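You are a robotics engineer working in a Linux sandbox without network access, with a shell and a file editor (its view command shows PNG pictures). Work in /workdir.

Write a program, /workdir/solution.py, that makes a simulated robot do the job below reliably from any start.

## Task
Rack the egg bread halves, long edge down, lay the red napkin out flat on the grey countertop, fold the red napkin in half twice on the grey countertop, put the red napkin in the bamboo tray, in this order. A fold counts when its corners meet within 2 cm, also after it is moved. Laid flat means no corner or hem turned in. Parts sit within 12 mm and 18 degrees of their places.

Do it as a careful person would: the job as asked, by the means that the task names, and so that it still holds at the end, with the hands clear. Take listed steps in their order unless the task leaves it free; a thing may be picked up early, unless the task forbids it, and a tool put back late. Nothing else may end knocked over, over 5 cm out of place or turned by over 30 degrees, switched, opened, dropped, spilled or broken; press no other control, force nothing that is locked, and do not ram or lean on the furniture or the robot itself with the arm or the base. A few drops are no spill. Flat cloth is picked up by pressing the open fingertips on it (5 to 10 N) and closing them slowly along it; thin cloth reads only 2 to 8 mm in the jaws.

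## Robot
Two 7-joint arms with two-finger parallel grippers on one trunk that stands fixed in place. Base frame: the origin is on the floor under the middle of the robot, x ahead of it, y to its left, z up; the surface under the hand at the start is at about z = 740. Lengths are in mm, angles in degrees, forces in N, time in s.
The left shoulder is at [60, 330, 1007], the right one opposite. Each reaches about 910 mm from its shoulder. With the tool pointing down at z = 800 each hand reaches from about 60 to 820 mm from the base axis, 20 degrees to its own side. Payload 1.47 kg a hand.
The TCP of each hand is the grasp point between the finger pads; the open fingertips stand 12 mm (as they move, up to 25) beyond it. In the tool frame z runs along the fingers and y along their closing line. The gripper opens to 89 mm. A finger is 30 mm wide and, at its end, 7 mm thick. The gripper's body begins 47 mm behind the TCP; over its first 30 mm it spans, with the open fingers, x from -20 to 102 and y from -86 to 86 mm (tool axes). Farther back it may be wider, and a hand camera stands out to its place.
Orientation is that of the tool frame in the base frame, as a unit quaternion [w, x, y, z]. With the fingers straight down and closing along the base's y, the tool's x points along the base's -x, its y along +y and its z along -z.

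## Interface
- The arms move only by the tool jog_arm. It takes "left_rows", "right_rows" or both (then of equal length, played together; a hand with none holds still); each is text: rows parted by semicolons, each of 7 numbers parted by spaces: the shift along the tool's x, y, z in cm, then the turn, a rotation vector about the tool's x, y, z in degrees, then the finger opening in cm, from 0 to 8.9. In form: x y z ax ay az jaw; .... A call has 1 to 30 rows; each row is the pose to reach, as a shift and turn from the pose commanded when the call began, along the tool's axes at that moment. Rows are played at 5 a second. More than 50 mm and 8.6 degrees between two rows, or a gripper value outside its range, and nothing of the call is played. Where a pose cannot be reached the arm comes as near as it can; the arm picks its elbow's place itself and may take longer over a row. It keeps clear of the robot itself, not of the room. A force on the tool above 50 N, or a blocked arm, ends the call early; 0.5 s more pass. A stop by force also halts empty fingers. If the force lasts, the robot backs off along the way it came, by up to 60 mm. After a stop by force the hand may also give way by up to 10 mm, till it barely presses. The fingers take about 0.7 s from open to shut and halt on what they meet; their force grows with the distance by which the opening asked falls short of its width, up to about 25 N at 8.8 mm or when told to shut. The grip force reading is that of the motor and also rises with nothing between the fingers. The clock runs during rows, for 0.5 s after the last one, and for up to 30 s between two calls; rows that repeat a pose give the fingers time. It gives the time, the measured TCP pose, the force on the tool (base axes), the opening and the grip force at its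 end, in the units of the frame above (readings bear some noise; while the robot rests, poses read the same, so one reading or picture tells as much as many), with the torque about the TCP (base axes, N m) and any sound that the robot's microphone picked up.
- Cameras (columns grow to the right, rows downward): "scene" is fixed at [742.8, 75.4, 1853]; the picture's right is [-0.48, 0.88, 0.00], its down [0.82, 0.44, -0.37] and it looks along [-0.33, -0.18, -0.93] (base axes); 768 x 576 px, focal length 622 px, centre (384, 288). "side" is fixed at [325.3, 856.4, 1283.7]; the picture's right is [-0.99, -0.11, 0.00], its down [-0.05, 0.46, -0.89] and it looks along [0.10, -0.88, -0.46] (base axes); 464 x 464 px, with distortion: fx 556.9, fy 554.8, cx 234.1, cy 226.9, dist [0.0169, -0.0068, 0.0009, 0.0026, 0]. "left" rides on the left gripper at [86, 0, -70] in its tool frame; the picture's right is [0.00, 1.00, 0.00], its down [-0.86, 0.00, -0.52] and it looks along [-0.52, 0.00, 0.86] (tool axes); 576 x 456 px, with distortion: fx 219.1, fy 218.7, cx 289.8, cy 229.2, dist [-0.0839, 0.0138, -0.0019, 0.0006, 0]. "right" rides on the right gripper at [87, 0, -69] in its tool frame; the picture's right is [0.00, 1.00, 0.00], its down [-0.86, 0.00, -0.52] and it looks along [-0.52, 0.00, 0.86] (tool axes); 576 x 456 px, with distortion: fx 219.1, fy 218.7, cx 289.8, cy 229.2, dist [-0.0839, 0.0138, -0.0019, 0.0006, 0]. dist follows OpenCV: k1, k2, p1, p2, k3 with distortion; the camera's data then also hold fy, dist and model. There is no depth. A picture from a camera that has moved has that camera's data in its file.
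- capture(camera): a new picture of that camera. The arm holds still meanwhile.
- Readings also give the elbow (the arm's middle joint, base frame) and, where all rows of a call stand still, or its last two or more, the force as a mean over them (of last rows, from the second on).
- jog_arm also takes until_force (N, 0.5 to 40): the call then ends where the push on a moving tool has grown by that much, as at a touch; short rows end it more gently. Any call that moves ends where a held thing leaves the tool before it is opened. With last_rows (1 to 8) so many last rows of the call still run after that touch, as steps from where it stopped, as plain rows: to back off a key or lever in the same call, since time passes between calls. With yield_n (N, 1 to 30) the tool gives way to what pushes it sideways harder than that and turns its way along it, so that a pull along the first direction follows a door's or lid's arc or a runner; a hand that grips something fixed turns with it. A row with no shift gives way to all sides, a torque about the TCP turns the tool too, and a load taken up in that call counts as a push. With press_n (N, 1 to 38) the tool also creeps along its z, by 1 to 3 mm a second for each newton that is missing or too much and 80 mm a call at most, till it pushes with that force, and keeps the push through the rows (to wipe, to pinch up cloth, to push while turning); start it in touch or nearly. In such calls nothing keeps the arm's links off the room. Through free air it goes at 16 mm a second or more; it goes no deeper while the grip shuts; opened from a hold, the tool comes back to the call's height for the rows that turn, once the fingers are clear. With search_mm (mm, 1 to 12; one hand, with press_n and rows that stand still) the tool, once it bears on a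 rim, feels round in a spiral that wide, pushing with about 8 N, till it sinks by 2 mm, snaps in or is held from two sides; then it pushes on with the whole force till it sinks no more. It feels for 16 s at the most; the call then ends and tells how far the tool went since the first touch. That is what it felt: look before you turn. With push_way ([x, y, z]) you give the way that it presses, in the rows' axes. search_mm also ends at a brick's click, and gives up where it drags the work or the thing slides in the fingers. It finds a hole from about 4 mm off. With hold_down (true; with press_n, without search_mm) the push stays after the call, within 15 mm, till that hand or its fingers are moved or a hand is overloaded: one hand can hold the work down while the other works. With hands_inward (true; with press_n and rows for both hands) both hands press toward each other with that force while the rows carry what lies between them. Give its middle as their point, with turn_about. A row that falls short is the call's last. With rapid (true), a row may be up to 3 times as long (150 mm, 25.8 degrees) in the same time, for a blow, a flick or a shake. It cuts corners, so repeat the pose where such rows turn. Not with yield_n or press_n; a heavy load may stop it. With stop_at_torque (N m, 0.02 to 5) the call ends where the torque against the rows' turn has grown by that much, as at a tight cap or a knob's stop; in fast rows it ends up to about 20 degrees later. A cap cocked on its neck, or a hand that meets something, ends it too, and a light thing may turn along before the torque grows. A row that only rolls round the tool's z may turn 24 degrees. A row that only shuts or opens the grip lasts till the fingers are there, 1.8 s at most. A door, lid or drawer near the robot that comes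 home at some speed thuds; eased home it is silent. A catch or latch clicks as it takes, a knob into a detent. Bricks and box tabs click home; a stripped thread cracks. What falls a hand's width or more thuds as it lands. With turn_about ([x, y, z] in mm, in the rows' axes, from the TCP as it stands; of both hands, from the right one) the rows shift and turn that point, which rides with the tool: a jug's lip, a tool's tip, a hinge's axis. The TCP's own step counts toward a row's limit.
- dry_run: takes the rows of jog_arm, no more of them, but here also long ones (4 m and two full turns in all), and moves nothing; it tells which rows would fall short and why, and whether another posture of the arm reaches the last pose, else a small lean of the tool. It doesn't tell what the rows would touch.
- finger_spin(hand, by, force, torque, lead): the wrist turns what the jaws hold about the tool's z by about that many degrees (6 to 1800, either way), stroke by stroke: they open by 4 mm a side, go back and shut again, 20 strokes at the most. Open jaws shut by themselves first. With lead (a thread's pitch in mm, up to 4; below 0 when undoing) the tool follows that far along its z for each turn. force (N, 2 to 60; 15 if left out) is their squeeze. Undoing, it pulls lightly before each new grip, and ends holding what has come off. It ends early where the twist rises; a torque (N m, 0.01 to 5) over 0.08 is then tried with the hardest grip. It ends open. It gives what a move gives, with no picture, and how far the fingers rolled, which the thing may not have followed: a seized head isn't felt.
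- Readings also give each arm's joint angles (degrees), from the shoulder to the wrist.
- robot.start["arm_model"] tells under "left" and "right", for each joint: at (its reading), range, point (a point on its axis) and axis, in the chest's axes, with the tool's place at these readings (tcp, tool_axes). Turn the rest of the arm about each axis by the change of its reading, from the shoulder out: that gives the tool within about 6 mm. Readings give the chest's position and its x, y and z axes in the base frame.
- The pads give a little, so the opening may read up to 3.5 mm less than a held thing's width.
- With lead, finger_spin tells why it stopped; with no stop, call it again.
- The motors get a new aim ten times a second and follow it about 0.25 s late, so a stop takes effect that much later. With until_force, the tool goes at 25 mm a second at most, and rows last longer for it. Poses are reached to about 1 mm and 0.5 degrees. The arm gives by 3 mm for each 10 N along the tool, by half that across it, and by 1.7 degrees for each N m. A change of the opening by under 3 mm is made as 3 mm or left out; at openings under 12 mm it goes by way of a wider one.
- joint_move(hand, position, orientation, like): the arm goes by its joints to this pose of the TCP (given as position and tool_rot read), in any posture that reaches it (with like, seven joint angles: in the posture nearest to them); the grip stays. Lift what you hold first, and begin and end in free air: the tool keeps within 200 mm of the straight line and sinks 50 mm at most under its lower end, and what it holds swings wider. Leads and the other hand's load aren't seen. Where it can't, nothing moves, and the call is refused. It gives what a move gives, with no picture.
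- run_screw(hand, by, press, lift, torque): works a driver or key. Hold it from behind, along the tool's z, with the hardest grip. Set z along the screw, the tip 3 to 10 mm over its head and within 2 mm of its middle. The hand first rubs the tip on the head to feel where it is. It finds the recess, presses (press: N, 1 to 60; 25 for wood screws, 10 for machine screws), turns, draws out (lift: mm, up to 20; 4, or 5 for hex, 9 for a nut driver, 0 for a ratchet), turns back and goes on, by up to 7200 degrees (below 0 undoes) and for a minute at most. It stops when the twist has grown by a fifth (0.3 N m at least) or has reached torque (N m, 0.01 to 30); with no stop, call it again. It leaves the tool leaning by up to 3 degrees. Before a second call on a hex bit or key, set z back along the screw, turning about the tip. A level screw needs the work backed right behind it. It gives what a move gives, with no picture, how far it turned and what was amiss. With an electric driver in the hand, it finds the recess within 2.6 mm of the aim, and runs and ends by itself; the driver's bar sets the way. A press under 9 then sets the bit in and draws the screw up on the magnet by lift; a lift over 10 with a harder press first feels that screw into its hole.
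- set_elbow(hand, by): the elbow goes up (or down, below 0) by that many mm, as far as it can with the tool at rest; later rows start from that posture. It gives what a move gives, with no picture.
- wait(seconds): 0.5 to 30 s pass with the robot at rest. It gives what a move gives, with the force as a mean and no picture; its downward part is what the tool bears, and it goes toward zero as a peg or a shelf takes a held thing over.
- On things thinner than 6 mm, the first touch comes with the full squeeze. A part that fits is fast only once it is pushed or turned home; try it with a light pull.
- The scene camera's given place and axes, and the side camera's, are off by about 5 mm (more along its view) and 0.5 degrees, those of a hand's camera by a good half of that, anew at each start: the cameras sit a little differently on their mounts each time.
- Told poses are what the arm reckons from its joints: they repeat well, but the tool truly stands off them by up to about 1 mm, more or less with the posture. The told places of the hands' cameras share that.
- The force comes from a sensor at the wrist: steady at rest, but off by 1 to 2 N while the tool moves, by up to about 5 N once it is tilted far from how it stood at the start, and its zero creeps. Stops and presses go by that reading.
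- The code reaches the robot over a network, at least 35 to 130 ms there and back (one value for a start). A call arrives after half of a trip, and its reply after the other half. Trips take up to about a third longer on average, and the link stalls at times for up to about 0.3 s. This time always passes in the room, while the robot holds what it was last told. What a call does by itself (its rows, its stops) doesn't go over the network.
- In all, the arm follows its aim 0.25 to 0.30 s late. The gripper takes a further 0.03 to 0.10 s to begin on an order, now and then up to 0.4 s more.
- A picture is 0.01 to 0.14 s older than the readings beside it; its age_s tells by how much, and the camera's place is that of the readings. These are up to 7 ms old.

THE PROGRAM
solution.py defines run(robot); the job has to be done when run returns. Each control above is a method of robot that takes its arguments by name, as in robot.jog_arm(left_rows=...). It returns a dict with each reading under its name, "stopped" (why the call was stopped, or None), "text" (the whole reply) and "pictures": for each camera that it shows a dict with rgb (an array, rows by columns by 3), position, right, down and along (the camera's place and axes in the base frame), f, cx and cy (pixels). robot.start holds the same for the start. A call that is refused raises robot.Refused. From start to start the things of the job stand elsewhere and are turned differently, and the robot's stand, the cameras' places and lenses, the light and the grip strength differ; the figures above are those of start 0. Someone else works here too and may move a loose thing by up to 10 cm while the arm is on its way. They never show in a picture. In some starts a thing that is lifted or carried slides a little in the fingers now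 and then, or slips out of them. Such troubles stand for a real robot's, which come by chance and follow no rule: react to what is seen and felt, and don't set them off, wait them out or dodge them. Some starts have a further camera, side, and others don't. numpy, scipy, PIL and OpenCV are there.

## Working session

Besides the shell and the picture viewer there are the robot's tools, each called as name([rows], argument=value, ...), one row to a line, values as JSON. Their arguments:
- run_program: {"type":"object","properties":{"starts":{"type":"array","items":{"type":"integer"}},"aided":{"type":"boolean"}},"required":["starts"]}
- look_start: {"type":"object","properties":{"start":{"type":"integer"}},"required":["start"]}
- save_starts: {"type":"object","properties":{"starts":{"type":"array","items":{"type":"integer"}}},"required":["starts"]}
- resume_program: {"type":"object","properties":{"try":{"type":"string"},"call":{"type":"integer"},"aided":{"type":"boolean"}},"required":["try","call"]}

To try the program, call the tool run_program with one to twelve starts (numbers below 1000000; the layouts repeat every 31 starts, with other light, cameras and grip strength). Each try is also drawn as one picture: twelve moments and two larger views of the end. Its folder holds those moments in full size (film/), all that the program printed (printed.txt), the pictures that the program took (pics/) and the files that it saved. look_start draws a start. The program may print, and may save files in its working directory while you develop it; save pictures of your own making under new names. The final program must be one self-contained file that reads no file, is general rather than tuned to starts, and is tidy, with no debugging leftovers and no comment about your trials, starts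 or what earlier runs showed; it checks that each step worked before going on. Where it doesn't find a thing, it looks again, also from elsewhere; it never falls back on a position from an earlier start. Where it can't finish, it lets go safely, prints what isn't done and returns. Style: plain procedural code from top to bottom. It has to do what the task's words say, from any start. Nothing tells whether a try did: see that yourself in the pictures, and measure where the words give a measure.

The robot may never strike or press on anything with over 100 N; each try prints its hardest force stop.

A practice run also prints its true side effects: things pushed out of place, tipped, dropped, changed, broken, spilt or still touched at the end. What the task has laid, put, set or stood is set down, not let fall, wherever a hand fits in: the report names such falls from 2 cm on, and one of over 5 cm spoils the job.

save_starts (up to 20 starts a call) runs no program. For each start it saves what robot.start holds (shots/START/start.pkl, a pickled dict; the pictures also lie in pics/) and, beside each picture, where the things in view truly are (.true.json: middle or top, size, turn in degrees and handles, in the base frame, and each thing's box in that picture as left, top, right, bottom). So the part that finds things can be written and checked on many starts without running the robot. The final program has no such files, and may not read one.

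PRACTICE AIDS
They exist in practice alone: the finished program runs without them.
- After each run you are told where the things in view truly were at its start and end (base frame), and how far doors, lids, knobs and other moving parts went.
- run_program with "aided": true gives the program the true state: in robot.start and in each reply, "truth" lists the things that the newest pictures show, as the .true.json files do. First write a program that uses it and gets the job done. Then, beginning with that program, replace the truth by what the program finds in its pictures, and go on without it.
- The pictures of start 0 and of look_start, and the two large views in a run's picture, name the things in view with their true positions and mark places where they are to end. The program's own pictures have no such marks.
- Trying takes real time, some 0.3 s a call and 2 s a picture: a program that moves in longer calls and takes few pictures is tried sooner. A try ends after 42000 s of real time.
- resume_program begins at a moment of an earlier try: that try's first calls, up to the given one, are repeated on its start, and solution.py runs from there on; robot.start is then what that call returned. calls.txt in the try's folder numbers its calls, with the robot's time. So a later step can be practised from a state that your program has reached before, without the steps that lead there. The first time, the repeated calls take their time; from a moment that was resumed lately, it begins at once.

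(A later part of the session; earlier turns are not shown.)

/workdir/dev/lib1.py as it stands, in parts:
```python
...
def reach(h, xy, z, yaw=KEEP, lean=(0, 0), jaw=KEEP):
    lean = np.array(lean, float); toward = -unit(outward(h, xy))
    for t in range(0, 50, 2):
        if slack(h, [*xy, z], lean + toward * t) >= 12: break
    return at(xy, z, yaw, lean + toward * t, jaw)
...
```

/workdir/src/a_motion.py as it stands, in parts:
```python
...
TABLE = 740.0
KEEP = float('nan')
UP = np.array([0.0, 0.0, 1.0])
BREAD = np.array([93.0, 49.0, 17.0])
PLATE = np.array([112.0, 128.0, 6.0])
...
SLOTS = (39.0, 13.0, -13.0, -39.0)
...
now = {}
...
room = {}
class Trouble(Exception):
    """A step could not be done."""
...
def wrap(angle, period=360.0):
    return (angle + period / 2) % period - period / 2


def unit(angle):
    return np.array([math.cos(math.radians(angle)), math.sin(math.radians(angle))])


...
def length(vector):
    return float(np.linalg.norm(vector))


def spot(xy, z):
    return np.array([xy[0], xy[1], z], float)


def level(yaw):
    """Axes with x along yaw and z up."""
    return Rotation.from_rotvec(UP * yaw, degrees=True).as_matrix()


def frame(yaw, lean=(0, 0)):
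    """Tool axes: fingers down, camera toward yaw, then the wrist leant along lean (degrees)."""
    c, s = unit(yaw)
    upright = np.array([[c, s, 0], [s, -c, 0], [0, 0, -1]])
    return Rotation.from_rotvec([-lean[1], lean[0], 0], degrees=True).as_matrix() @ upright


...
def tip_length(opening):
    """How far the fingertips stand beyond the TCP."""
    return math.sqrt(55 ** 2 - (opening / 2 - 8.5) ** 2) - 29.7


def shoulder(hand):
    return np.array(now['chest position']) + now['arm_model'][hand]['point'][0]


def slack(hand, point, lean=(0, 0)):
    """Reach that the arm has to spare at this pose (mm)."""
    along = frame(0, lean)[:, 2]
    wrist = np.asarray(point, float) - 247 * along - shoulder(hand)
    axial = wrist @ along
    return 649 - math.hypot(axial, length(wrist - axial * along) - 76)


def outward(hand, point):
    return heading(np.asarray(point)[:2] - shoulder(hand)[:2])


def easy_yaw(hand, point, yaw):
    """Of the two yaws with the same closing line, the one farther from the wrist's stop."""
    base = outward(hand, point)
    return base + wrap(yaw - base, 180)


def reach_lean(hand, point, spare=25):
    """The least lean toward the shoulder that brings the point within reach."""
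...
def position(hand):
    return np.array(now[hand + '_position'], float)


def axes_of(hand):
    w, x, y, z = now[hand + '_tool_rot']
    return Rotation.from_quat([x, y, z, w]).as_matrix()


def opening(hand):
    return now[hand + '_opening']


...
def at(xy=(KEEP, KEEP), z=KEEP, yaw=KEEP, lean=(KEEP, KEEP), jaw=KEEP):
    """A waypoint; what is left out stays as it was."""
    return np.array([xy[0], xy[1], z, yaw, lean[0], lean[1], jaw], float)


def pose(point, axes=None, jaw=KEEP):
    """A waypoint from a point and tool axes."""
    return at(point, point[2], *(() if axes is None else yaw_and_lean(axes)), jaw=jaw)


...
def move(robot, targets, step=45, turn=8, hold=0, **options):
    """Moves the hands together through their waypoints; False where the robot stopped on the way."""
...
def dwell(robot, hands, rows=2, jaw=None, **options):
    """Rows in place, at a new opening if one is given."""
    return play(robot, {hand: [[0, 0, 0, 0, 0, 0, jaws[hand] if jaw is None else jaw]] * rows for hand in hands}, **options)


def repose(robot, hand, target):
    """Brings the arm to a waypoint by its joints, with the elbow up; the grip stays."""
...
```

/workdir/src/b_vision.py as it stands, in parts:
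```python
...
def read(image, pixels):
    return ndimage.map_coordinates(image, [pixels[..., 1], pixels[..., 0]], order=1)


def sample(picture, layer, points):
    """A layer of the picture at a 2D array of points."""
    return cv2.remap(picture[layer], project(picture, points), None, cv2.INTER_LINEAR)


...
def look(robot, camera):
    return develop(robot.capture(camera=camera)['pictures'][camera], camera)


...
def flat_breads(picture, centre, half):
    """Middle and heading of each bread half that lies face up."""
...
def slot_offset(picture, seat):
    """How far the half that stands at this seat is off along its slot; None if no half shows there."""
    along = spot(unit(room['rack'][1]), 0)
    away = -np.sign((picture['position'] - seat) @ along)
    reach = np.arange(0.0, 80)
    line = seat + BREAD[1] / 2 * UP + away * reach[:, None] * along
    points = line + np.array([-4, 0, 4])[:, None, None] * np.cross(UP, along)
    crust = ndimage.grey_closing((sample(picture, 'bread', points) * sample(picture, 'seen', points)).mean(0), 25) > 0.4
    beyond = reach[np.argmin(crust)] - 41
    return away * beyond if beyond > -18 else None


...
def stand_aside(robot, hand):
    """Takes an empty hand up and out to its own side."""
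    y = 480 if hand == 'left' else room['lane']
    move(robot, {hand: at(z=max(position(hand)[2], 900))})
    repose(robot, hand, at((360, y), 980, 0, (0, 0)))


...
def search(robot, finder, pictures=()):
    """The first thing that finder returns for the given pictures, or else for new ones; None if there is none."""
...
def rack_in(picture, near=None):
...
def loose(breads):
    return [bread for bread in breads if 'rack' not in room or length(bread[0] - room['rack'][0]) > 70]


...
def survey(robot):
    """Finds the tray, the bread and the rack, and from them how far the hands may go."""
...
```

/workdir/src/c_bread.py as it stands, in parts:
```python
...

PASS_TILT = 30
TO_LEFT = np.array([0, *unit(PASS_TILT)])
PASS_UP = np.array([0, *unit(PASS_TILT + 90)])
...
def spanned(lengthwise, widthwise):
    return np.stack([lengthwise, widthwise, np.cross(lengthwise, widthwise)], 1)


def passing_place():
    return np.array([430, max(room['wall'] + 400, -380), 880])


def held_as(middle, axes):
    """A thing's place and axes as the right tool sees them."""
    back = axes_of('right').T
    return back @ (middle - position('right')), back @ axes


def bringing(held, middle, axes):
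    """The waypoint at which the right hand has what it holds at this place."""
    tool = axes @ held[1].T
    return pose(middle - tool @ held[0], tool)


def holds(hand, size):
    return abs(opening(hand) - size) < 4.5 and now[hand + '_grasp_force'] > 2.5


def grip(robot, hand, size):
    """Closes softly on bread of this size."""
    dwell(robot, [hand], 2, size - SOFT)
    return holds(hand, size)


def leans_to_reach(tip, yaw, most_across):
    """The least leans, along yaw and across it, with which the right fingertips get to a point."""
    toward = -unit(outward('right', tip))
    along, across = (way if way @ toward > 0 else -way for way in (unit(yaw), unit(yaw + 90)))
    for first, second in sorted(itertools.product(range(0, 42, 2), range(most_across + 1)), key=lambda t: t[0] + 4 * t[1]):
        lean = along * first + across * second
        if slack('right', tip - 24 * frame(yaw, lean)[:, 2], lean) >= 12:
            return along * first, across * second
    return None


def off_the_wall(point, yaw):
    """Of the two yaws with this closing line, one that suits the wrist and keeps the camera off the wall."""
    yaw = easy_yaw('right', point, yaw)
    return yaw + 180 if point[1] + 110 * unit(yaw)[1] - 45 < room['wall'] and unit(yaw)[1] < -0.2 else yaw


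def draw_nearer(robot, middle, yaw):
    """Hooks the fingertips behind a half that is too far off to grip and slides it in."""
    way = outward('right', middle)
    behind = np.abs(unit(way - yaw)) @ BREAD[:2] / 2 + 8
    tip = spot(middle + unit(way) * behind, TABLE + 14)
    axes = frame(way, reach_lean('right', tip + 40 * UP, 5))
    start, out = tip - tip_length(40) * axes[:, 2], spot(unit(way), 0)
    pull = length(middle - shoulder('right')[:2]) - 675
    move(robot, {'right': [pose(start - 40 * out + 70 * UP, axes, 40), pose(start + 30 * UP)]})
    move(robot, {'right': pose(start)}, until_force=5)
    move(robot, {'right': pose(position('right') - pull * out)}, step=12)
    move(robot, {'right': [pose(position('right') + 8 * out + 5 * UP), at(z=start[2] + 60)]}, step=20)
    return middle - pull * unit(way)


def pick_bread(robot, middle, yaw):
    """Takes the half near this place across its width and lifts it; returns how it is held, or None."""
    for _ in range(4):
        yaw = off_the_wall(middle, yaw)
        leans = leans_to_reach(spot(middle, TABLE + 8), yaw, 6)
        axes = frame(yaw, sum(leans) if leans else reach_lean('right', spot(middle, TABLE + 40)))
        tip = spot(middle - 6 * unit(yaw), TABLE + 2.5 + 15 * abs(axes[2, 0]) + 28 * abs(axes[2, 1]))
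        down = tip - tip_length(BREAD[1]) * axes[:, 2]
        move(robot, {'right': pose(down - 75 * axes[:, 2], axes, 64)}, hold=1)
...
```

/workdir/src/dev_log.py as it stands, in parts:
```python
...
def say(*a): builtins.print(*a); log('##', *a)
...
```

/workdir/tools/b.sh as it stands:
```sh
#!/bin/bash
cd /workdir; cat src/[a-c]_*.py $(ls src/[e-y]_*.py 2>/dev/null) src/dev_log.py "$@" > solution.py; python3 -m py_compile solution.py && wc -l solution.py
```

```bash
cd /workdir; python3 - <<'E'
s=open('/workdir/src/b_vision.py').read()
s=s.replace("""    crust = ndimage.grey_closing((sample(picture, 'bread', points) * sample(picture, 'seen', points)).mean(0), 25) > 0.4
    beyond = reach[np.argmin(crust)] - 41
    return away * beyond if beyond > -18 else None
""","""    crust = ndimage.grey_closing(sample(picture, 'warm', points).max(0), 13) > 0.5
    beyond = reach[np.argmin(crust)] - 42
    return away * beyond if abs(beyond) < 26 and sample(picture, 'seen', points)[1, np.argmin(crust)] > 0.5 else 0
""")
s=s.replace("is off along its slot; None if no half shows there.","is off along its slot, by where its top ends; 0 if unclear.")
s=s.replace("np.array([-4, 0, 4])","np.array([-3, 0, 3])")
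open('/workdir/src/b_vision.py','w').write(s)

s=open('/workdir/src/c_bread.py').read()
s=s.replace("PASS_TILT = 30","PASS_TILT = 25").replace("max(room['wall'] + 400, -380), 880])","max(room['wall'] + 440, -380), 880])")
a=s.index("def leans_to_reach"); 
s=s[:a]+'''def leans_to_reach(tip, yaw, most_across):
    """The least leans, along yaw and across it, with which the right fingertips get to a point."""
    toward = -unit(outward('right', tip))
    along, across = (way if way @ toward > 0 else -way for way in (unit(yaw), unit(yaw + 90)))
    for first, second in sorted(itertools.product(range(0, 50, 2), range(most_across + 1)), key=lambda t: t[0] + 4 * t[1]):
        lean = along * first + across * second
        if slack('right', tip - 24 * frame(yaw, lean)[:, 2], lean) >= 10:
            return along * first, across * second
    return None


def off_the_wall(point, yaw):
    """Of the two yaws with this closing line, one that suits the wrist and keeps the camera off the wall."""
    yaw = easy_yaw('right', point, yaw)
    return yaw + 180 if point[1] + 104 * unit(yaw)[1] - 22 * abs(unit(yaw)[0]) < room['wall'] + 15 else yaw


def draw_nearer(robot, middle, yaw):
    """Hooks the fingertips behind a half that is too far off to grip and slides it in."""
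    way = outward('right', middle)
    out = spot(unit(way), 0)
    tip = spot(middle, TABLE + 14) + out * (np.abs(unit(way - yaw)) @ BREAD[:2] / 2 + 8)
    axes = frame(way, reach_lean('right', tip - 12 * out + 20 * UP, 10))
    start = tip - tip_length(40) * axes[:, 2]
    pull = length(middle - shoulder('right')[:2]) - 675
    move(robot, {'right': [pose(start - 40 * out + 70 * UP, axes, 40), pose(start + 30 * UP)]})
    move(robot, {'right': pose(start)}, step=4, until_force=5)
    move(robot, {'right': pose(position('right') - pull * out)}, step=12)
    move(robot, {'right': [pose(position('right') + 8 * out + 5 * UP), at(z=start[2] + 60)]}, step=20)
    return middle - pull * unit(way)


def lay_flat(robot, middle, yaw):
    """Pushes a half that stands on edge or lies on something sideways, so that it comes to lie on the countertop."""
    way = unit(yaw + 90) if unit(yaw + 90)[1] < 0 else unit(yaw - 90)
    way = -way if middle[1] + 110 * way[1] < room['tray'][0][1] + 120 else way
    start = middle - 45 * way
    lean = reach_lean('right', spot(start, 800))
    repose(robot, 'right', at(start, 900, off_the_wall(start, yaw), lean))
    move(robot, {'right': at(z=840, jaw=10)})
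    move(robot, {'right': at(z=TABLE + 48)}, step=5, until_force=3)
    move(robot, {'right': [at(start + 85 * way), at(z=880)]}, step=12)


def pick_bread(robot, middle, yaw):
    """Takes the half near this place across its width and lifts it; returns how it is held, or None."""
    for _ in range(5):
        yaw = off_the_wall(middle, yaw)
        leans = leans_to_reach(spot(middle, TABLE + 8), yaw, 6)
        axes = frame(yaw, sum(leans) if leans else reach_lean('right', spot(middle, TABLE + 40)))
        tip = spot(middle - 6 * unit(yaw), TABLE + 2.5 + 15 * abs(axes[2, 0]) + 28 * abs(axes[2, 1]))
        down = tip - tip_length(BREAD[1]) * axes[:, 2]
        above = down - 75 * axes[:, 2]
        if length(position('right') - above) > 90:
            repose(robot, 'right', pose(spot(above - 20 * axes[:, 2], 890), axes))
        move(robot, {'right': pose(above, axes, 64)}, hold=1)
        found = loose(flat_breads(look(robot, 'right'), middle, 190))
        if not found:
            return None
        seen, heads = min(found, key=lambda bread: length(bread[0] - middle))
        shift, turn = seen - middle, wrap(heads - yaw, 180)
        middle, yaw = seen, yaw + turn
        room['breads'] = [bread for bread in room['breads'] if length(bread[0] - middle) > 30]
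        if length(shift) > 20 or abs(turn) > 12:
            continue
        if not leans:
            middle = draw_nearer(robot, middle, yaw)
            continue
        axes = level(turn) @ axes
        down = tip + spot(shift, 0) - tip_length(BREAD[1]) * axes[:, 2]
        move(robot, {'right': pose(down - 22 * axes[:, 2], axes)}, step=30)
        move(robot, {'right': pose(down)}, step=4, until_force=5)
        short = position('right')[2] - down[2]
        if short < 9 and grip(robot, 'right', BREAD[1]):
            held = held_as(spot(middle, TABLE + short + BREAD[2] / 2), level(yaw))
            move(robot, {'right': pose(spot(down - 30 * axes[:, 2], 885))}, step=30)
            if holds('right', BREAD[1]):
                return held
        say('  pick', round(short), opening('right'))
        dwell(robot, ['right'], 2, 64)
        move(robot, {'right': pose(above)})
        if short >= 9:
            lay_flat(robot, middle, yaw)
    return None


def left_beside(gap, yaw=KEEP, jaw=KEEP):
    """The left hand's waypoint on the line along which it takes a half by its end."""
    point = passing_place() + TO_LEFT * (BREAD[0] / 2 - 22 + tip_length(BREAD[2]) + gap)
    return at(point, point[2], yaw, (0, 90 - PASS_TILT), jaw)


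def pass_to_left(robot, held, axes, size):
    """The right hand, which grips this size, gives its half to the left."""
    roll = 0 if size == BREAD[1] else 90
    move(robot, {'left': left_beside(110, roll, 38)})
    if not (repose(robot, 'right', bringing(held, passing_place(), axes)) and holds('right', size)):
        return False
    move(robot, {'left': [left_beside(35), left_beside(15), left_beside(0)]})
    if not grip(robot, 'left', BREAD[2]):
        dwell(robot, ['left'], 2, 38)
        move(robot, {'left': left_beside(110)})
        return False
    dwell(robot, ['right'], 2, size + 15)
    move(robot, {'right': pose(position('right') - 55 * axes_of('right')[:, 2])}, step=30)
    return holds('left', BREAD[2])


def take_upright(robot, tilt):
    """The right hand takes the half from the left by its faces, leaning back from its camera by tilt."""
    side = -1 if tilt < 0 else 1
    axes = frame(90 * side, (0, -PASS_TILT - abs(tilt)))
    for depth in np.array([13, 19]) - 5 * math.sin(math.radians(abs(tilt))):
        point = passing_place() + PASS_UP * (BREAD[1] / 2 - depth) - tip_length(BREAD[2]) * axes[:, 2]
        move(robot, {'left': left_beside(0, 90), 'right': pose(point - 45 * axes[:, 2], axes, 38)})
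        if not holds('left', BREAD[2]):
            return None
        if move(robot, {'right': pose(point)}, step=20) and grip(robot, 'right', BREAD[2]):
            held = held_as(passing_place(), spanned(side * TO_LEFT, PASS_UP))
            dwell(robot, ['left'], 2, 38)
            move(robot, {'left': left_beside(60)})
            return held if holds('right', BREAD[2]) else None
        dwell(robot, ['right'], 2, 38)
    move(robot, {'right': pose(point - 60 * axes[:, 2])})
    return None


def put_back(robot):
    """Sets any half that a hand still holds down on the countertop, and leaves both hands open and clear."""
    for hand in ('right', 'left'):
        if now[hand + '_grasp_force'] > 2.5 and opening(hand) > 12:
            if hand == 'left':
                stand_aside(robot, 'right')
            place = passing_place()[:2] + (0, -110 if hand == 'right' else -40)
            move(robot, {hand: at(place, 860, 0 if hand == 'left' else KEEP, (0, 45 if hand == 'left' else 0))})
            move(robot, {hand: at(z=TABLE + 20)}, step=5, until_force=4)
            dwell(robot, [hand], 3, opening(hand) + 20)
            move(robot, {hand: pose(position(hand) - 90 * axes_of(hand)[:, 2])}, step=25)
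    move(robot, {'right': at(z=max(position('right')[2], 890))})


def seat_of(slot):
    """Where the middle of a half that stands in this slot is."""
    middle, yaw = room['rack']
    return spot(middle + unit(yaw + 90) * SLOTS[slot], TABLE + PLATE[2] + BREAD[1] / 2 + 1)


def track_rack(picture):
    """Renews the rack's place from a near picture; returns how far that shifted it, or None if it is not seen."""
    middle, yaw = room['rack']
    found = rack_in(picture, room['rack'])
    if not found:
        return None
    room['rack'] = found[0], yaw + wrap(found[1] - yaw, 180)
    return length(found[0] - middle) + abs(room['rack'][1] - yaw)


def inspect_rack(robot):
    """Looks at the rack from near by, till it is where it was thought to be."""
    for _ in range(4):
        middle, yaw = room['rack']
        way = outward('right', middle)
        point = spot(middle - 15 * unit(way), 900)
        repose(robot, 'right', at(point, point[2], way, reach_lean('right', point)))
        dwell(robot, ['right'], 1, 88)
        if track_rack(look(robot, 'right')) is None:
            found = search(robot, rack_in)
            if not found:
                break
            room['rack'] = found[0], yaw + wrap(found[1] - yaw, 180)
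        elif length(room['rack'][0] - middle) < 30:
            return
    raise Trouble('the rack was not found')


def way_into(slot):
    """The tool's yaw for this slot, its lean back from the camera, and its lean across the slot."""
    seat = seat_of(slot)
    yaw = off_the_wall(seat, room['rack'][1])
    leans = leans_to_reach(seat + 40 * UP, yaw, 16)
    if not leans:
        raise Trouble('the rack is out of reach')
    return yaw, -leans[0] @ unit(yaw), leans[1]


def let_stand(robot, slot, held, axes):
    """Lets go of a half in its slot, looks at it, and shifts it along the slot if it is off."""
    for _ in range(3):
        down = position('right')
        dwell(robot, ['right'], 2, BREAD[2] + 7)
        move(robot, {'right': pose(down + 50 * axes[:, 1] - 25 * axes_of('right')[:, 2])}, step=20, hold=1)
        picture = look(robot, 'right')
        track_rack(picture)
        off = slot_offset(picture, seat_of(slot)) * spot(unit(room['rack'][1]), 0)
        say('  seen', round(off[:2] @ unit(room['rack'][1])), 'true', *true_slot(slot))
        if length(off) < 8:
            return
        move(robot, {'right': pose(down + 20 * axes[:, 1])}, step=25)
        move(robot, {'right': pose(down - 2 * UP)}, step=3, until_force=3)
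        if grip(robot, 'right', BREAD[2]):
            move(robot, {'right': [pose(down + 6 * UP), pose(down + 6 * UP - off)]}, step=6)
            move(robot, {'right': pose(down - off - 2 * UP)}, step=2.5, until_force=3)
    dwell(robot, ['right'], 2, BREAD[2] + 7)
    move(robot, {'right': pose(position('right') + 70 * axes[:, 1])}, step=20)


def stand_in(robot, held, tilt, slot):
    """Lowers the held half into a slot and lets go; False if it is still held or was lost."""
    sideways = [0, 3, -3]
    for _ in range(6):
        yaw, needed, across = way_into(slot)
        if abs(needed) > 8 and abs(needed) - tilt * np.sign(needed) > 8:
            return False
        axes = Rotation.from_rotvec([-across[1], across[0], 0], degrees=True).as_matrix() @ spanned(spot(unit(yaw), 0), UP)
        over = seat_of(slot) + 60 * axes[:, 1] - 12 * np.sign(tilt) * axes[:, 0]
        if length(position('right') - over) > 110:
            repose(robot, 'right', bringing(held, over + 30 * UP - tilt * axes[:, 0], axes))
        move(robot, {'right': bringing(held, over, axes)}, step=30, hold=1)
        shift = track_rack(look(robot, 'right')) if holds('right', BREAD[2]) else None
        if shift is None:
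            return False
        if shift > 12:
            continue
        axes = level(wrap(room['rack'][1] - yaw, 180)) @ axes
        seat = seat_of(slot) - 8 * spot(axes[:, 1], 0) + 1.5 * UP + sideways.pop(0) * axes[:, 2]
        move(robot, {'right': bringing(held, seat + 52 * axes[:, 1], axes)}, step=25)
        move(robot, {'right': [bringing(held, seat + height * axes[:, 1], axes) for height in (*range(48, 15, -4), *np.arange(15, -1, -2.5))]},
             until_force=3)
        short = (position('right') + axes_of('right') @ held[0] - seat)[2]
        if short > 5 or tilt: say('  in', slot, 'short', round(short), 'tilt', round(tilt), round(length(across)))
        if short < 17:
            let_stand(robot, slot, held, axes)
            return True
        if not sideways:
            break
    move(robot, {'right': bringing(held, over, axes)}, step=25)
    return False


def rack_one(robot, held, free):
    """Turns the half in the right hand upright and stands it in one of the free slots."""
    axes, size = spanned(TO_LEFT, np.cross(PASS_UP, TO_LEFT)), BREAD[1]
    for attempt in range(3):
        if not pass_to_left(robot, held, axes, size):
            break
        if attempt:
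            move(robot, {'right': at(z=position('right')[2] + 30)})
            inspect_rack(robot)
            free.append(free.pop(0))
            repose(robot, 'right', at(passing_place()[:2] - (0, 70), 980, 90, (0, -PASS_TILT)))
        tilt = way_into(free[0])[1]
        held = take_upright(robot, tilt)
        if held and stand_in(robot, held, tilt, free[0]):
            return free.pop(0)
        if not (held and holds('right', BREAD[2])):
            break
        axes, size = spanned((-1 if tilt < 0 else 1) * TO_LEFT, PASS_UP), BREAD[2]
    say('  lost', attempt, opening('right'), opening('left'), str(now['stopped'])[:70])
    put_back(robot)


def rack_breads(robot):
    """Stands every bread half in the rack; returns how many slots stay free."""
    waiting = left_beside(190, 0, 38)
    repose(robot, 'left', waiting)
    inspect_rack(robot)
    free, failures = list(range(len(SLOTS))), 0
    for _ in range(4 * len(SLOTS)):
        if not free:
            break
        room['breads'] = room['breads'] or (failures < 2 and search(robot, breads_in)) or []
        if not room['breads']:
            strays = search(robot, strays_in)
            if not strays:
                break
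            lay_flat(robot, *strays[0])
            room['breads'], failures = strays[:1], 0
        room['breads'].sort(key=lambda bread: length(bread[0] - shoulder('right')[:2]))
        (move if length(position('left') - waiting[:3]) < 200 else lambda r, t: repose(r, 'left', t['left']))(robot, {'left': waiting})
        held = pick_bread(robot, *room['breads'].pop(0))
        failures = 0 if held else failures + 1
        if held:
            rack_one(robot, held, free)
        else: say('  no pick')
    return len(free)
'''
s=s.replace("""        (move if length(position('left') - waiting[:3]) < 200 else lambda r, t: repose(r, 'left', t['left']))(robot, {'left': waiting})
""","""        if length(position('left') - waiting[:3]) > 200:
            repose(robot, 'left', waiting)
        move(robot, {'left': waiting})
""")
s=s.replace("def let_stand(robot, slot, held, axes):","def let_stand(robot, slot, axes):").replace("let_stand(robot, slot, held, axes)","let_stand(robot, slot, axes)")
open('/workdir/src/c_bread.py','w').write(s)
E
cat > dev/b2.py <<'E'

def true_slot(slot):
    r = TRUTH['toast rack']; yaw = room['rack'][1] + wrap(r['yaw'] - room['rack'][1], 180)
    seat = spot(np.array(r['centre'][:2]) + unit(yaw + 90) * SLOTS[slot], 771)
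    t = min(TRUTH['breads'], key=lambda t: length(np.array(t['centre']) - seat))
    return *((np.array(t['centre']) - seat) @ level(yaw)).round().astype(int).tolist(), t['tilt']
def main(robot):
    survey(robot)
    say(rack_breads(robot))
E
tools/b.sh dev/b2.py
```

```text
921 solution.py
```

run_program(starts=[1,6,10,16,19,20,23,27,29], aided=true)

```text
start 1: the program ran to its end; ended at 178 s after 112 calls; force stops 0; side effects: none; picture: runs/026_start1/film.png
truly, at the start (base frame, mm): toast rack middle [621.0, -436.0, 761.0], turned 73.0 degrees; egg bread half middle [324.0, -228.0, 748.0], turned 98.0 degrees; egg bread half middle [421.0, -214.0, 748.0], turned -92.0 degrees; egg bread half middle [563.0, -163.0, 748.0], turned -90.0 degrees; egg bread half middle [652.0, -291.0, 748.0], turned -59.0 degrees; red napkin middle [562.0, 29.0, 755.0], its own corners [[536.0, -14.0, 741.0], [471.0, -16.0, 756.0], [493.0, 132.0, 741.0], [649.0, 20.0, 741.0]], 32% lying open; grey countertop top [598.0, 203.0, 740.0], turned 90.0 degrees; napkin tray top [400.0, -410.0, 745.0], turned -90.0 degrees; bamboo tray middle [400.0, -410.0, 755.0], turned -90.0 degrees
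truly, at the end (base frame, mm): toast rack middle [621.0, -436.0, 761.0], turned 73.0 degrees; egg bread half middle [583.0, -427.0, 771.0], turned 73.0 degrees; egg bread half middle [610.0, -435.0, 771.0], turned -107.0 degrees; egg bread half middle [633.0, -439.0, 771.0], turned -108.0 degrees; egg bread half middle [659.0, -450.0, 771.0], turned 74.0 degrees; red napkin middle [562.0, 29.0, 755.0], its own corners [[536.0, -14.0, 741.0], [471.0, -16.0, 756.0], [493.0, 132.0, 741.0], [649.0, 20.0, 741.0]], 32% lying open; grey countertop top [598.0, 203.0, 740.0], turned 90.0 degrees; napkin tray top [400.0, -410.0, 745.0], turned -90.0 degrees; bamboo tray middle [400.0, -410.0, 755.0], turned -90.0 degrees
  seen -2 true -3 1 0 90
  in 1 short 5 tilt 0 0
  seen -2 true -2 1 0 90
  seen 1 true 1 1 0 90
  seen -1 true -2 -1 0 90
0

start 6: the program ran to its end; ended at 194 s after 122 calls; force stops 0; side effects: none; picture: runs/026_start6/film.png
truly, at the start (base frame, mm): toast rack middle [694.0, -312.0, 761.0], turned 120.0 degrees; egg bread half middle [295.0, -9.0, 748.0], turned 20.0 degrees; egg bread half middle [312.0, -163.0, 748.0], turned -110.0 degrees; egg bread half middle [406.0, -141.0, 748.0], turned 106.0 degrees; egg bread half middle [604.0, -139.0, 748.0], turned -81.0 degrees; red napkin middle [477.0, 77.0, 753.0], its own corners [[436.0, 42.0, 741.0], [382.0, 112.0, 741.0], [465.0, 225.0, 741.0], [607.0, -10.0, 741.0]], 38% lying open; grey countertop top [548.0, 253.0, 740.0], turned 90.0 degrees; napkin tray top [329.0, -362.0, 745.0], turned -88.0 degrees; bamboo tray middle [329.0, -362.0, 755.0], turned -88.0 degrees
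truly, at the end (base frame, mm): toast rack middle [694.0, -312.0, 761.0], turned 120.0 degrees; egg bread half middle [706.0, -306.0, 771.0], turned -61.0 degrees; egg bread half middle [661.0, -331.0, 771.0], turned 120.0 degrees; egg bread half middle [684.0, -317.0, 771.0], turned -60.0 degrees; egg bread half middle [729.0, -292.0, 771.0], turned 120.0 degrees; red napkin middle [477.0, 77.0, 753.0], its own corners [[436.0, 42.0, 741.0], [382.0, 112.0, 741.0], [465.0, 225.0, 741.0], [607.0, -10.0, 741.0]], 38% lying open; grey countertop top [548.0, 253.0, 740.0], turned 90.0 degrees; napkin tray top [329.0, -362.0, 745.0], turned -88.0 degrees; bamboo tray middle [329.0, -362.0, 755.0], turned -88.0 degrees
  seen -1 true 0 -1 0 90
  in 1 short 5 tilt 0 0
  seen 0 true 1 -2 0 90
  pick 0 44.4
  in 2 short 5 tilt 0 0
  seen 0 true -1 0 0 90
  in 3 short 5 tilt 0 0
  seen 1 true 0 -1 0 90
0

start 10: the program ran to its end; ended at 194 s after 112 calls; force stops 0; side effects: none; picture: runs/026_start10/film.png
truly, at the start (base frame, mm): toast rack middle [804.0, -589.0, 761.0], turned 140.0 degrees; egg bread half middle [385.0, -418.0, 748.0], turned 98.0 degrees; egg bread half middle [464.0, -395.0, 748.0], turned -88.0 degrees; egg bread half middle [544.0, -447.0, 748.0], turned -75.0 degrees; egg bread half middle [775.0, -396.0, 748.0], turned 89.0 degrees; red napkin middle [585.0, -252.0, 754.0], its own corners [[555.0, -289.0, 741.0], [491.0, -232.0, 744.0], [554.0, -147.0, 741.0], [716.0, -321.0, 741.0]], 36% lying open; grey countertop top [648.0, -47.0, 740.0], turned 90.0 degrees; napkin tray top [450.0, -660.0, 745.0], turned -90.0 degrees; bamboo tray middle [450.0, -660.0, 755.0], turned -90.0 degrees
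truly, at the end (base frame, mm): toast rack middle [804.0, -589.0, 761.0], turned 140.0 degrees; egg bread half middle [778.0, -616.0, 771.0], turned 141.0 degrees; egg bread half middle [794.0, -598.0, 771.0], turned -40.0 degrees; egg bread half middle [816.0, -580.0, 771.0], turned -39.0 degrees; egg bread half middle [828.0, -557.0, 771.0], turned 141.0 degrees; red napkin middle [585.0, -252.0, 754.0], its own corners [[555.0, -289.0, 741.0], [491.0, -232.0, 744.0], [554.0, -147.0, 741.0], [716.0, -321.0, 741.0]], 36% lying open; grey countertop top [648.0, -47.0, 740.0], turned 90.0 degrees; napkin tray top [450.0, -660.0, 745.0], turned -90.0 degrees; bamboo tray middle [450.0, -660.0, 755.0], turned -90.0 degrees
  in 0 short 1 tilt 16 0
  seen 6 true 3 -2 0 90
  in 1 short 2 tilt 18 0
  seen 3 true 2 0 0 90
  in 2 short 3 tilt 20 0
  seen -1 true -4 -1 0 90
  in 3 short 3 tilt 22 0
  seen 5 true 2 -1 0 90
0

start 16: the program ran to its end; ended at 224 s after 148 calls; force stops 0; side effects: none; picture: runs/026_start16/film.png
truly, at the start (base frame, mm): toast rack middle [684.0, -419.0, 761.0], turned -52.0 degrees; egg bread half middle [257.0, -259.0, 748.0], turned -157.0 degrees; egg bread half middle [353.0, -220.0, 748.0], turned -92.0 degrees; egg bread half middle [436.0, -233.0, 748.0], turned -83.0 degrees; egg bread half middle [647.0, -223.0, 748.0], turned 65.0 degrees; red napkin middle [443.0, 1.0, 761.0], its own corners [[414.0, -40.0, 741.0], [382.0, 42.0, 789.0], [391.0, 67.0, 751.0], [532.0, -49.0, 741.0]], 24% lying open; grey countertop top [548.0, 153.0, 740.0], turned 90.0 degrees; napkin tray top [340.0, -452.0, 745.0], turned -84.0 degrees; bamboo tray middle [340.0, -452.0, 755.0], turned -84.0 degrees
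truly, at the end (base frame, mm): toast rack middle [684.0, -419.0, 761.0], turned -52.0 degrees; egg bread half middle [654.0, -444.0, 771.0], turned 128.0 degrees; egg bread half middle [674.0, -428.0, 771.0], turned 127.0 degrees; egg bread half middle [696.0, -411.0, 771.0], turned 127.0 degrees; egg bread half middle [716.0, -394.0, 771.0], turned -53.0 degrees; red napkin middle [443.0, 1.0, 761.0], its own corners [[414.0, -40.0, 741.0], [382.0, 42.0, 789.0], [391.0, 67.0, 751.0], [532.0, -49.0, 741.0]], 24% lying open; grey countertop top [548.0, 153.0, 740.0], turned 90.0 degrees; napkin tray top [340.0, -452.0, 745.0], turned -84.0 degrees; bamboo tray middle [340.0, -452.0, 755.0], turned -84.0 degrees
  pick 16 64.0
  pick 15 64.0
  seen -1 true -1 0 0 90
  in 1 short 33 tilt 0 0
  seen -1 true -1 0 0 90
  seen -1 true -1 -1 0 90
  pick 11 63.7
  seen 0 true 0 -2 0 90
0

start 19: the program ran to its end; ended at 182 s after 116 calls; force stops 0; side effects: none; picture: runs/026_start19/film.png
truly, at the start (base frame, mm): toast rack middle [599.0, -431.0, 761.0], turned -153.0 degrees; egg bread half middle [251.0, -266.0, 748.0], turned 107.0 degrees; egg bread half middle [349.0, -204.0, 748.0], turned -108.0 degrees; egg bread half middle [433.0, -234.0, 748.0], turned -92.0 degrees; egg bread half middle [557.0, -280.0, 748.0], turned -107.0 degrees; red napkin middle [489.0, -30.0, 753.0], its own corners [[460.0, -64.0, 741.0], [394.0, -49.0, 766.0], [416.0, 84.0, 741.0], [589.0, -28.0, 741.0]], 34% lying open; grey countertop top [548.0, 153.0, 740.0], turned 90.0 degrees; napkin tray top [353.0, -460.0, 745.0], turned -88.0 degrees; bamboo tray middle [353.0, -460.0, 755.0], turned -88.0 degrees
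truly, at the end (base frame, mm): toast rack middle [599.0, -431.0, 761.0], turned -153.0 degrees; egg bread half middle [582.0, -398.0, 771.0], turned 27.0 degrees; egg bread half middle [594.0, -418.0, 771.0], turned -154.0 degrees; egg bread half middle [601.0, -446.0, 771.0], turned -154.0 degrees; egg bread half middle [616.0, -466.0, 771.0], turned -153.0 degrees; red napkin middle [489.0, -30.0, 753.0], its own corners [[460.0, -64.0, 741.0], [394.0, -49.0, 766.0], [416.0, 84.0, 741.0], [589.0, -28.0, 741.0]], 34% lying open; grey countertop top [548.0, 153.0, 740.0], turned 90.0 degrees; napkin tray top [353.0, -460.0, 745.0], turned -88.0 degrees; bamboo tray middle [353.0, -460.0, 755.0], turned -88.0 degrees
  seen -3 true 0 1 0 90
  seen 0 true 1 1 0 90
  in 2 short 35 tilt 0 0
  seen -5 true -5 -1 0 90
  seen -1 true -1 0 0 90
0

start 20: the program ran to its end; ended at 188 s after 121 calls; force stops 0; side effects: none; picture: runs/026_start20/film.png
truly, at the start (base frame, mm): toast rack middle [785.0, -358.0, 761.0], turned 85.0 degrees; egg bread half middle [404.0, -177.0, 748.0], turned 154.0 degrees; egg bread half middle [662.0, -407.0, 748.0], turned -94.0 degrees; egg bread half middle [720.0, -227.0, 748.0], turned -69.0 degrees; egg bread half middle [583.0, -195.0, 748.0], turned 95.0 degrees; red napkin middle [584.0, 16.0, 758.0], its own corners [[530.0, -11.0, 741.0], [502.0, 70.0, 743.0], [597.0, 100.0, 757.0], [670.0, -79.0, 741.0]], 24% lying open; grey countertop top [698.0, 203.0, 740.0], turned 90.0 degrees; napkin tray top [500.0, -410.0, 745.0], turned -90.0 degrees; bamboo tray middle [500.0, -410.0, 755.0], turned -90.0 degrees
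truly, at the end (base frame, mm): toast rack middle [786.0, -358.0, 761.0], turned 85.0 degrees; egg bread half middle [749.0, -355.0, 771.0], turned -95.0 degrees; egg bread half middle [802.0, -361.0, 771.0], turned -95.0 degrees; egg bread half middle [827.0, -365.0, 771.0], turned 85.0 degrees; egg bread half middle [776.0, -358.0, 771.0], turned 85.0 degrees; red napkin middle [584.0, 16.0, 758.0], its own corners [[530.0, -11.0, 741.0], [502.0, 70.0, 743.0], [597.0, 100.0, 757.0], [670.0, -79.0, 741.0]], 24% lying open; grey countertop top [698.0, 203.0, 740.0], turned 90.0 degrees; napkin tray top [500.0, -410.0, 745.0], turned -90.0 degrees; bamboo tray middle [500.0, -410.0, 755.0], turned -90.0 degrees
  seen 1 true 0 -2 0 90
  seen 2 true 0 0 0 90
  in 2 short 6 tilt 0 7
  seen -1 true -2 -2 0 90
  pick -1 44.5
  in 3 short 14 tilt 0 12
  seen -4 true -3 -2 0 90
0

start 23: the program ran to its end; ended at 204 s after 120 calls; force stops 0; side effects: none; picture: runs/026_start23/film.png
truly, at the start (base frame, mm): toast rack middle [661.0, -321.0, 761.0], turned 133.0 degrees; egg bread half middle [320.0, -57.0, 748.0], turned 119.0 degrees; egg bread half middle [827.0, -33.0, 748.0], turned -53.0 degrees; egg bread half middle [484.0, -130.0, 748.0], turned -107.0 degrees; egg bread half middle [705.0, -37.0, 748.0], turned -172.0 degrees; red napkin middle [534.0, 72.0, 761.0], its own corners [[485.0, 69.0, 740.0], [449.0, 135.0, 741.0], [553.0, 143.0, 742.0], [559.0, -54.0, 741.0]], 27% lying open; grey countertop top [598.0, 253.0, 740.0], turned 90.0 degrees; napkin tray top [424.0, -347.0, 745.0], turned -95.0 degrees; bamboo tray middle [424.0, -347.0, 755.0], turned -95.0 degrees
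truly, at the end (base frame, mm): toast rack middle [661.0, -321.0, 761.0], turned 133.0 degrees; egg bread half middle [631.0, -347.0, 771.0], turned -47.0 degrees; egg bread half middle [689.0, -292.0, 771.0], turned 132.0 degrees; egg bread half middle [651.0, -328.0, 771.0], turned 133.0 degrees; egg bread half middle [671.0, -311.0, 771.0], turned 133.0 degrees; red napkin middle [534.0, 72.0, 761.0], its own corners [[485.0, 69.0, 740.0], [449.0, 135.0, 741.0], [553.0, 143.0, 742.0], [559.0, -54.0, 741.0]], 27% lying open; grey countertop top [598.0, 253.0, 740.0], turned 90.0 degrees; napkin tray top [424.0, -347.0, 745.0], turned -95.0 degrees; bamboo tray middle [424.0, -347.0, 755.0], turned -95.0 degrees
  seen 0 true 1 1 0 90
  seen 0 true 2 -1 0 90
  seen -1 true 0 -1 0 90
  seen 2 true 2 -1 0 90
0

start 27: the program ran to its end; ended at 209 s after 122 calls; force stops 0; side effects: none; picture: runs/026_start27/film.png
truly, at the start (base frame, mm): toast rack middle [844.0, -498.0, 761.0], turned 134.0 degrees; egg bread half middle [445.0, -182.0, 748.0], turned 87.0 degrees; egg bread half middle [498.0, -299.0, 748.0], turned -81.0 degrees; egg bread half middle [596.0, -243.0, 748.0], turned 173.0 degrees; egg bread half middle [756.0, -283.0, 748.0], turned -44.0 degrees; red napkin middle [619.0, -68.0, 755.0], its own corners [[583.0, -95.0, 741.0], [569.0, -81.0, 758.0], [579.0, 60.0, 741.0], [735.0, -115.0, 741.0]], 31% lying open; grey countertop top [698.0, 103.0, 740.0], turned 90.0 degrees; napkin tray top [516.0, -516.0, 745.0], turned -89.0 degrees; bamboo tray middle [516.0, -516.0, 755.0], turned -89.0 degrees
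truly, at the end (base frame, mm): toast rack middle [845.0, -497.0, 761.0], turned 134.0 degrees; egg bread half middle [818.0, -525.0, 771.0], turned -45.0 degrees; egg bread half middle [838.0, -506.0, 771.0], turned -46.0 degrees; egg bread half middle [856.0, -489.0, 771.0], turned 135.0 degrees; egg bread half middle [878.0, -472.0, 771.0], turned -46.0 degrees; red napkin middle [619.0, -68.0, 755.0], its own corners [[583.0, -95.0, 741.0], [569.0, -81.0, 758.0], [579.0, 60.0, 741.0], [735.0, -115.0, 741.0]], 31% lying open; grey countertop top [698.0, 103.0, 740.0], turned 90.0 degrees; napkin tray top [516.0, -516.0, 745.0], turned -89.0 degrees; bamboo tray middle [516.0, -516.0, 755.0], turned -89.0 degrees
  in 0 short 1 tilt 20 0
  seen 1 true -1 0 0 90
  in 1 short 4 tilt 24 0
  seen 2 true -2 -3 0 90
  in 2 short 4 tilt 30 0
  seen 3 true -2 -2 0 90
  in 3 short 46 tilt 36 0
  in 3 short 46 tilt 36 0
  in 3 short 4 tilt 36 0
  seen -2 true -5 -2 0 90
0

start 29: the program ran to its end; ended at 508 s after 309 calls; force stops 0; side effects: none; picture: runs/026_start29/film.png
truly, at the start (base frame, mm): toast rack middle [740.0, -370.0, 761.0], turned -101.0 degrees; egg bread half middle [432.0, -150.0, 748.0], turned -111.0 degrees; egg bread half middle [524.0, -170.0, 748.0], turned -98.0 degrees; egg bread half middle [623.0, -180.0, 748.0], turned -78.0 degrees; egg bread half middle [868.0, -89.0, 748.0], turned -31.0 degrees; red napkin middle [600.0, 34.0, 756.0], its own corners [[563.0, 2.0, 740.0], [502.0, 58.0, 752.0], [596.0, 180.0, 741.0], [695.0, -21.0, 741.0]], 31% lying open; grey countertop top [698.0, 203.0, 740.0], turned 90.0 degrees; napkin tray top [501.0, -405.0, 745.0], turned -88.0 degrees; bamboo tray middle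 [501.0, -405.0, 755.0], turned -88.0 degrees
truly, at the end (base frame, mm): toast rack middle [739.0, -370.0, 761.0], turned -102.0 degrees; egg bread half middle [703.0, -362.0, 771.0], turned -103.0 degrees; egg bread half middle [728.0, -371.0, 771.0], turned -102.0 degrees; egg bread half middle [750.0, -376.0, 771.0], turned -102.0 degrees; egg bread half middle [832.0, -99.0, 748.0], turned -30.0 degrees; red napkin middle [600.0, 34.0, 756.0], its own corners [[563.0, 2.0, 740.0], [502.0, 58.0, 752.0], [596.0, 180.0, 741.0], [695.0, -21.0, 741.0]], 31% lying open; grey countertop top [698.0, 203.0, 740.0], turned 90.0 degrees; napkin tray top [501.0, -405.0, 745.0], turned -88.0 degrees; bamboo tray middle [501.0, -405.0, 755.0], turned -88.0 degrees
  seen 2 true 0 1 0 90
  seen 0 true -2 1 0 90
  seen -2 true -4 1 0 90
  no pick
  no pick
  no pick
  no pick
  no pick
  no pick
  no pick
  no pick
  no pick
  no pick
  no pick
  no pick
  no pick
1
```

```bash
cd /workdir; ls; ls src dev tools runs | head -150; wc -l src/*.py dev/lib1.py dev/lib2.py dev/e16.py
```

```text
__pycache__
dev
pics
runs
shots
solution.py
src
start0
tools
view
dev:
b1.py
b2.py
base0.py
e1.py
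e10.py
e11.py
e12.py
e13.py
e14.py
e15.py
e16.py
e2.py
e3.py
e4.py
e5.py
e6.py
e7.py
e8.py
e9.py
lib1.py
lib2.py

runs:
003_start25
004_start0
005_start0
006_start0
007_start0
008_start0
009_start0
010_start0
011_start0
012_start0
013_start0
013_start1
013_start2
013_start3
013_start4
013_start5
014_start0
014_start124
014_start155
014_start186
014_start217
014_start248
014_start279
014_start31
014_start310
014_start341
014_start62
014_start93
015_start0
015_start124
015_start155
015_start186
015_start217
015_start248
015_start279
015_start31
015_start310
015_start341
015_start62
015_start93
016_start0
016_start124
016_start155
016_start186
016_start217
016_start248
016_start279
016_start31
016_start310
016_start341
016_start62
016_start93
017_start0
017_start124
017_start155
017_start186
017_start217
017_start248
017_start279
017_start31
017_start310
017_start341
017_start62
017_start93
018_start0
018_start124
018_start155
018_start186
018_start217
018_start248
018_start279
018_start31
018_start310
018_start341
018_start62
018_start93
019_start0
019_start124
019_start155
019_start186
019_start217
019_start248
019_start279
019_start31
019_start310
019_start341
019_start62
019_start93
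020_start0
020_start124
020_start155
020_start186
020_start217
020_start248
020_start279
020_start31
020_start310
020_start341
020_start62
020_start93
021_start0
021_start124
021_start155
021_start186
021_start217
021_start248
021_start279
021_start31
021_start310
021_start341
021_start62
021_start93
022_start248
023_start0
023_start124
023_start155
023_start186
023_start217
023_start248
023_start279
023_start31
023_start310
023_start341
023_start62
023_start93
024_start0
  220 src/a_motion.py
  310 src/b_vision.py
  331 src/c_bread.py
   51 src/dev_log.py
   67 dev/lib1.py
   62 dev/lib2.py
   55 dev/e16.py
 1096 total
```

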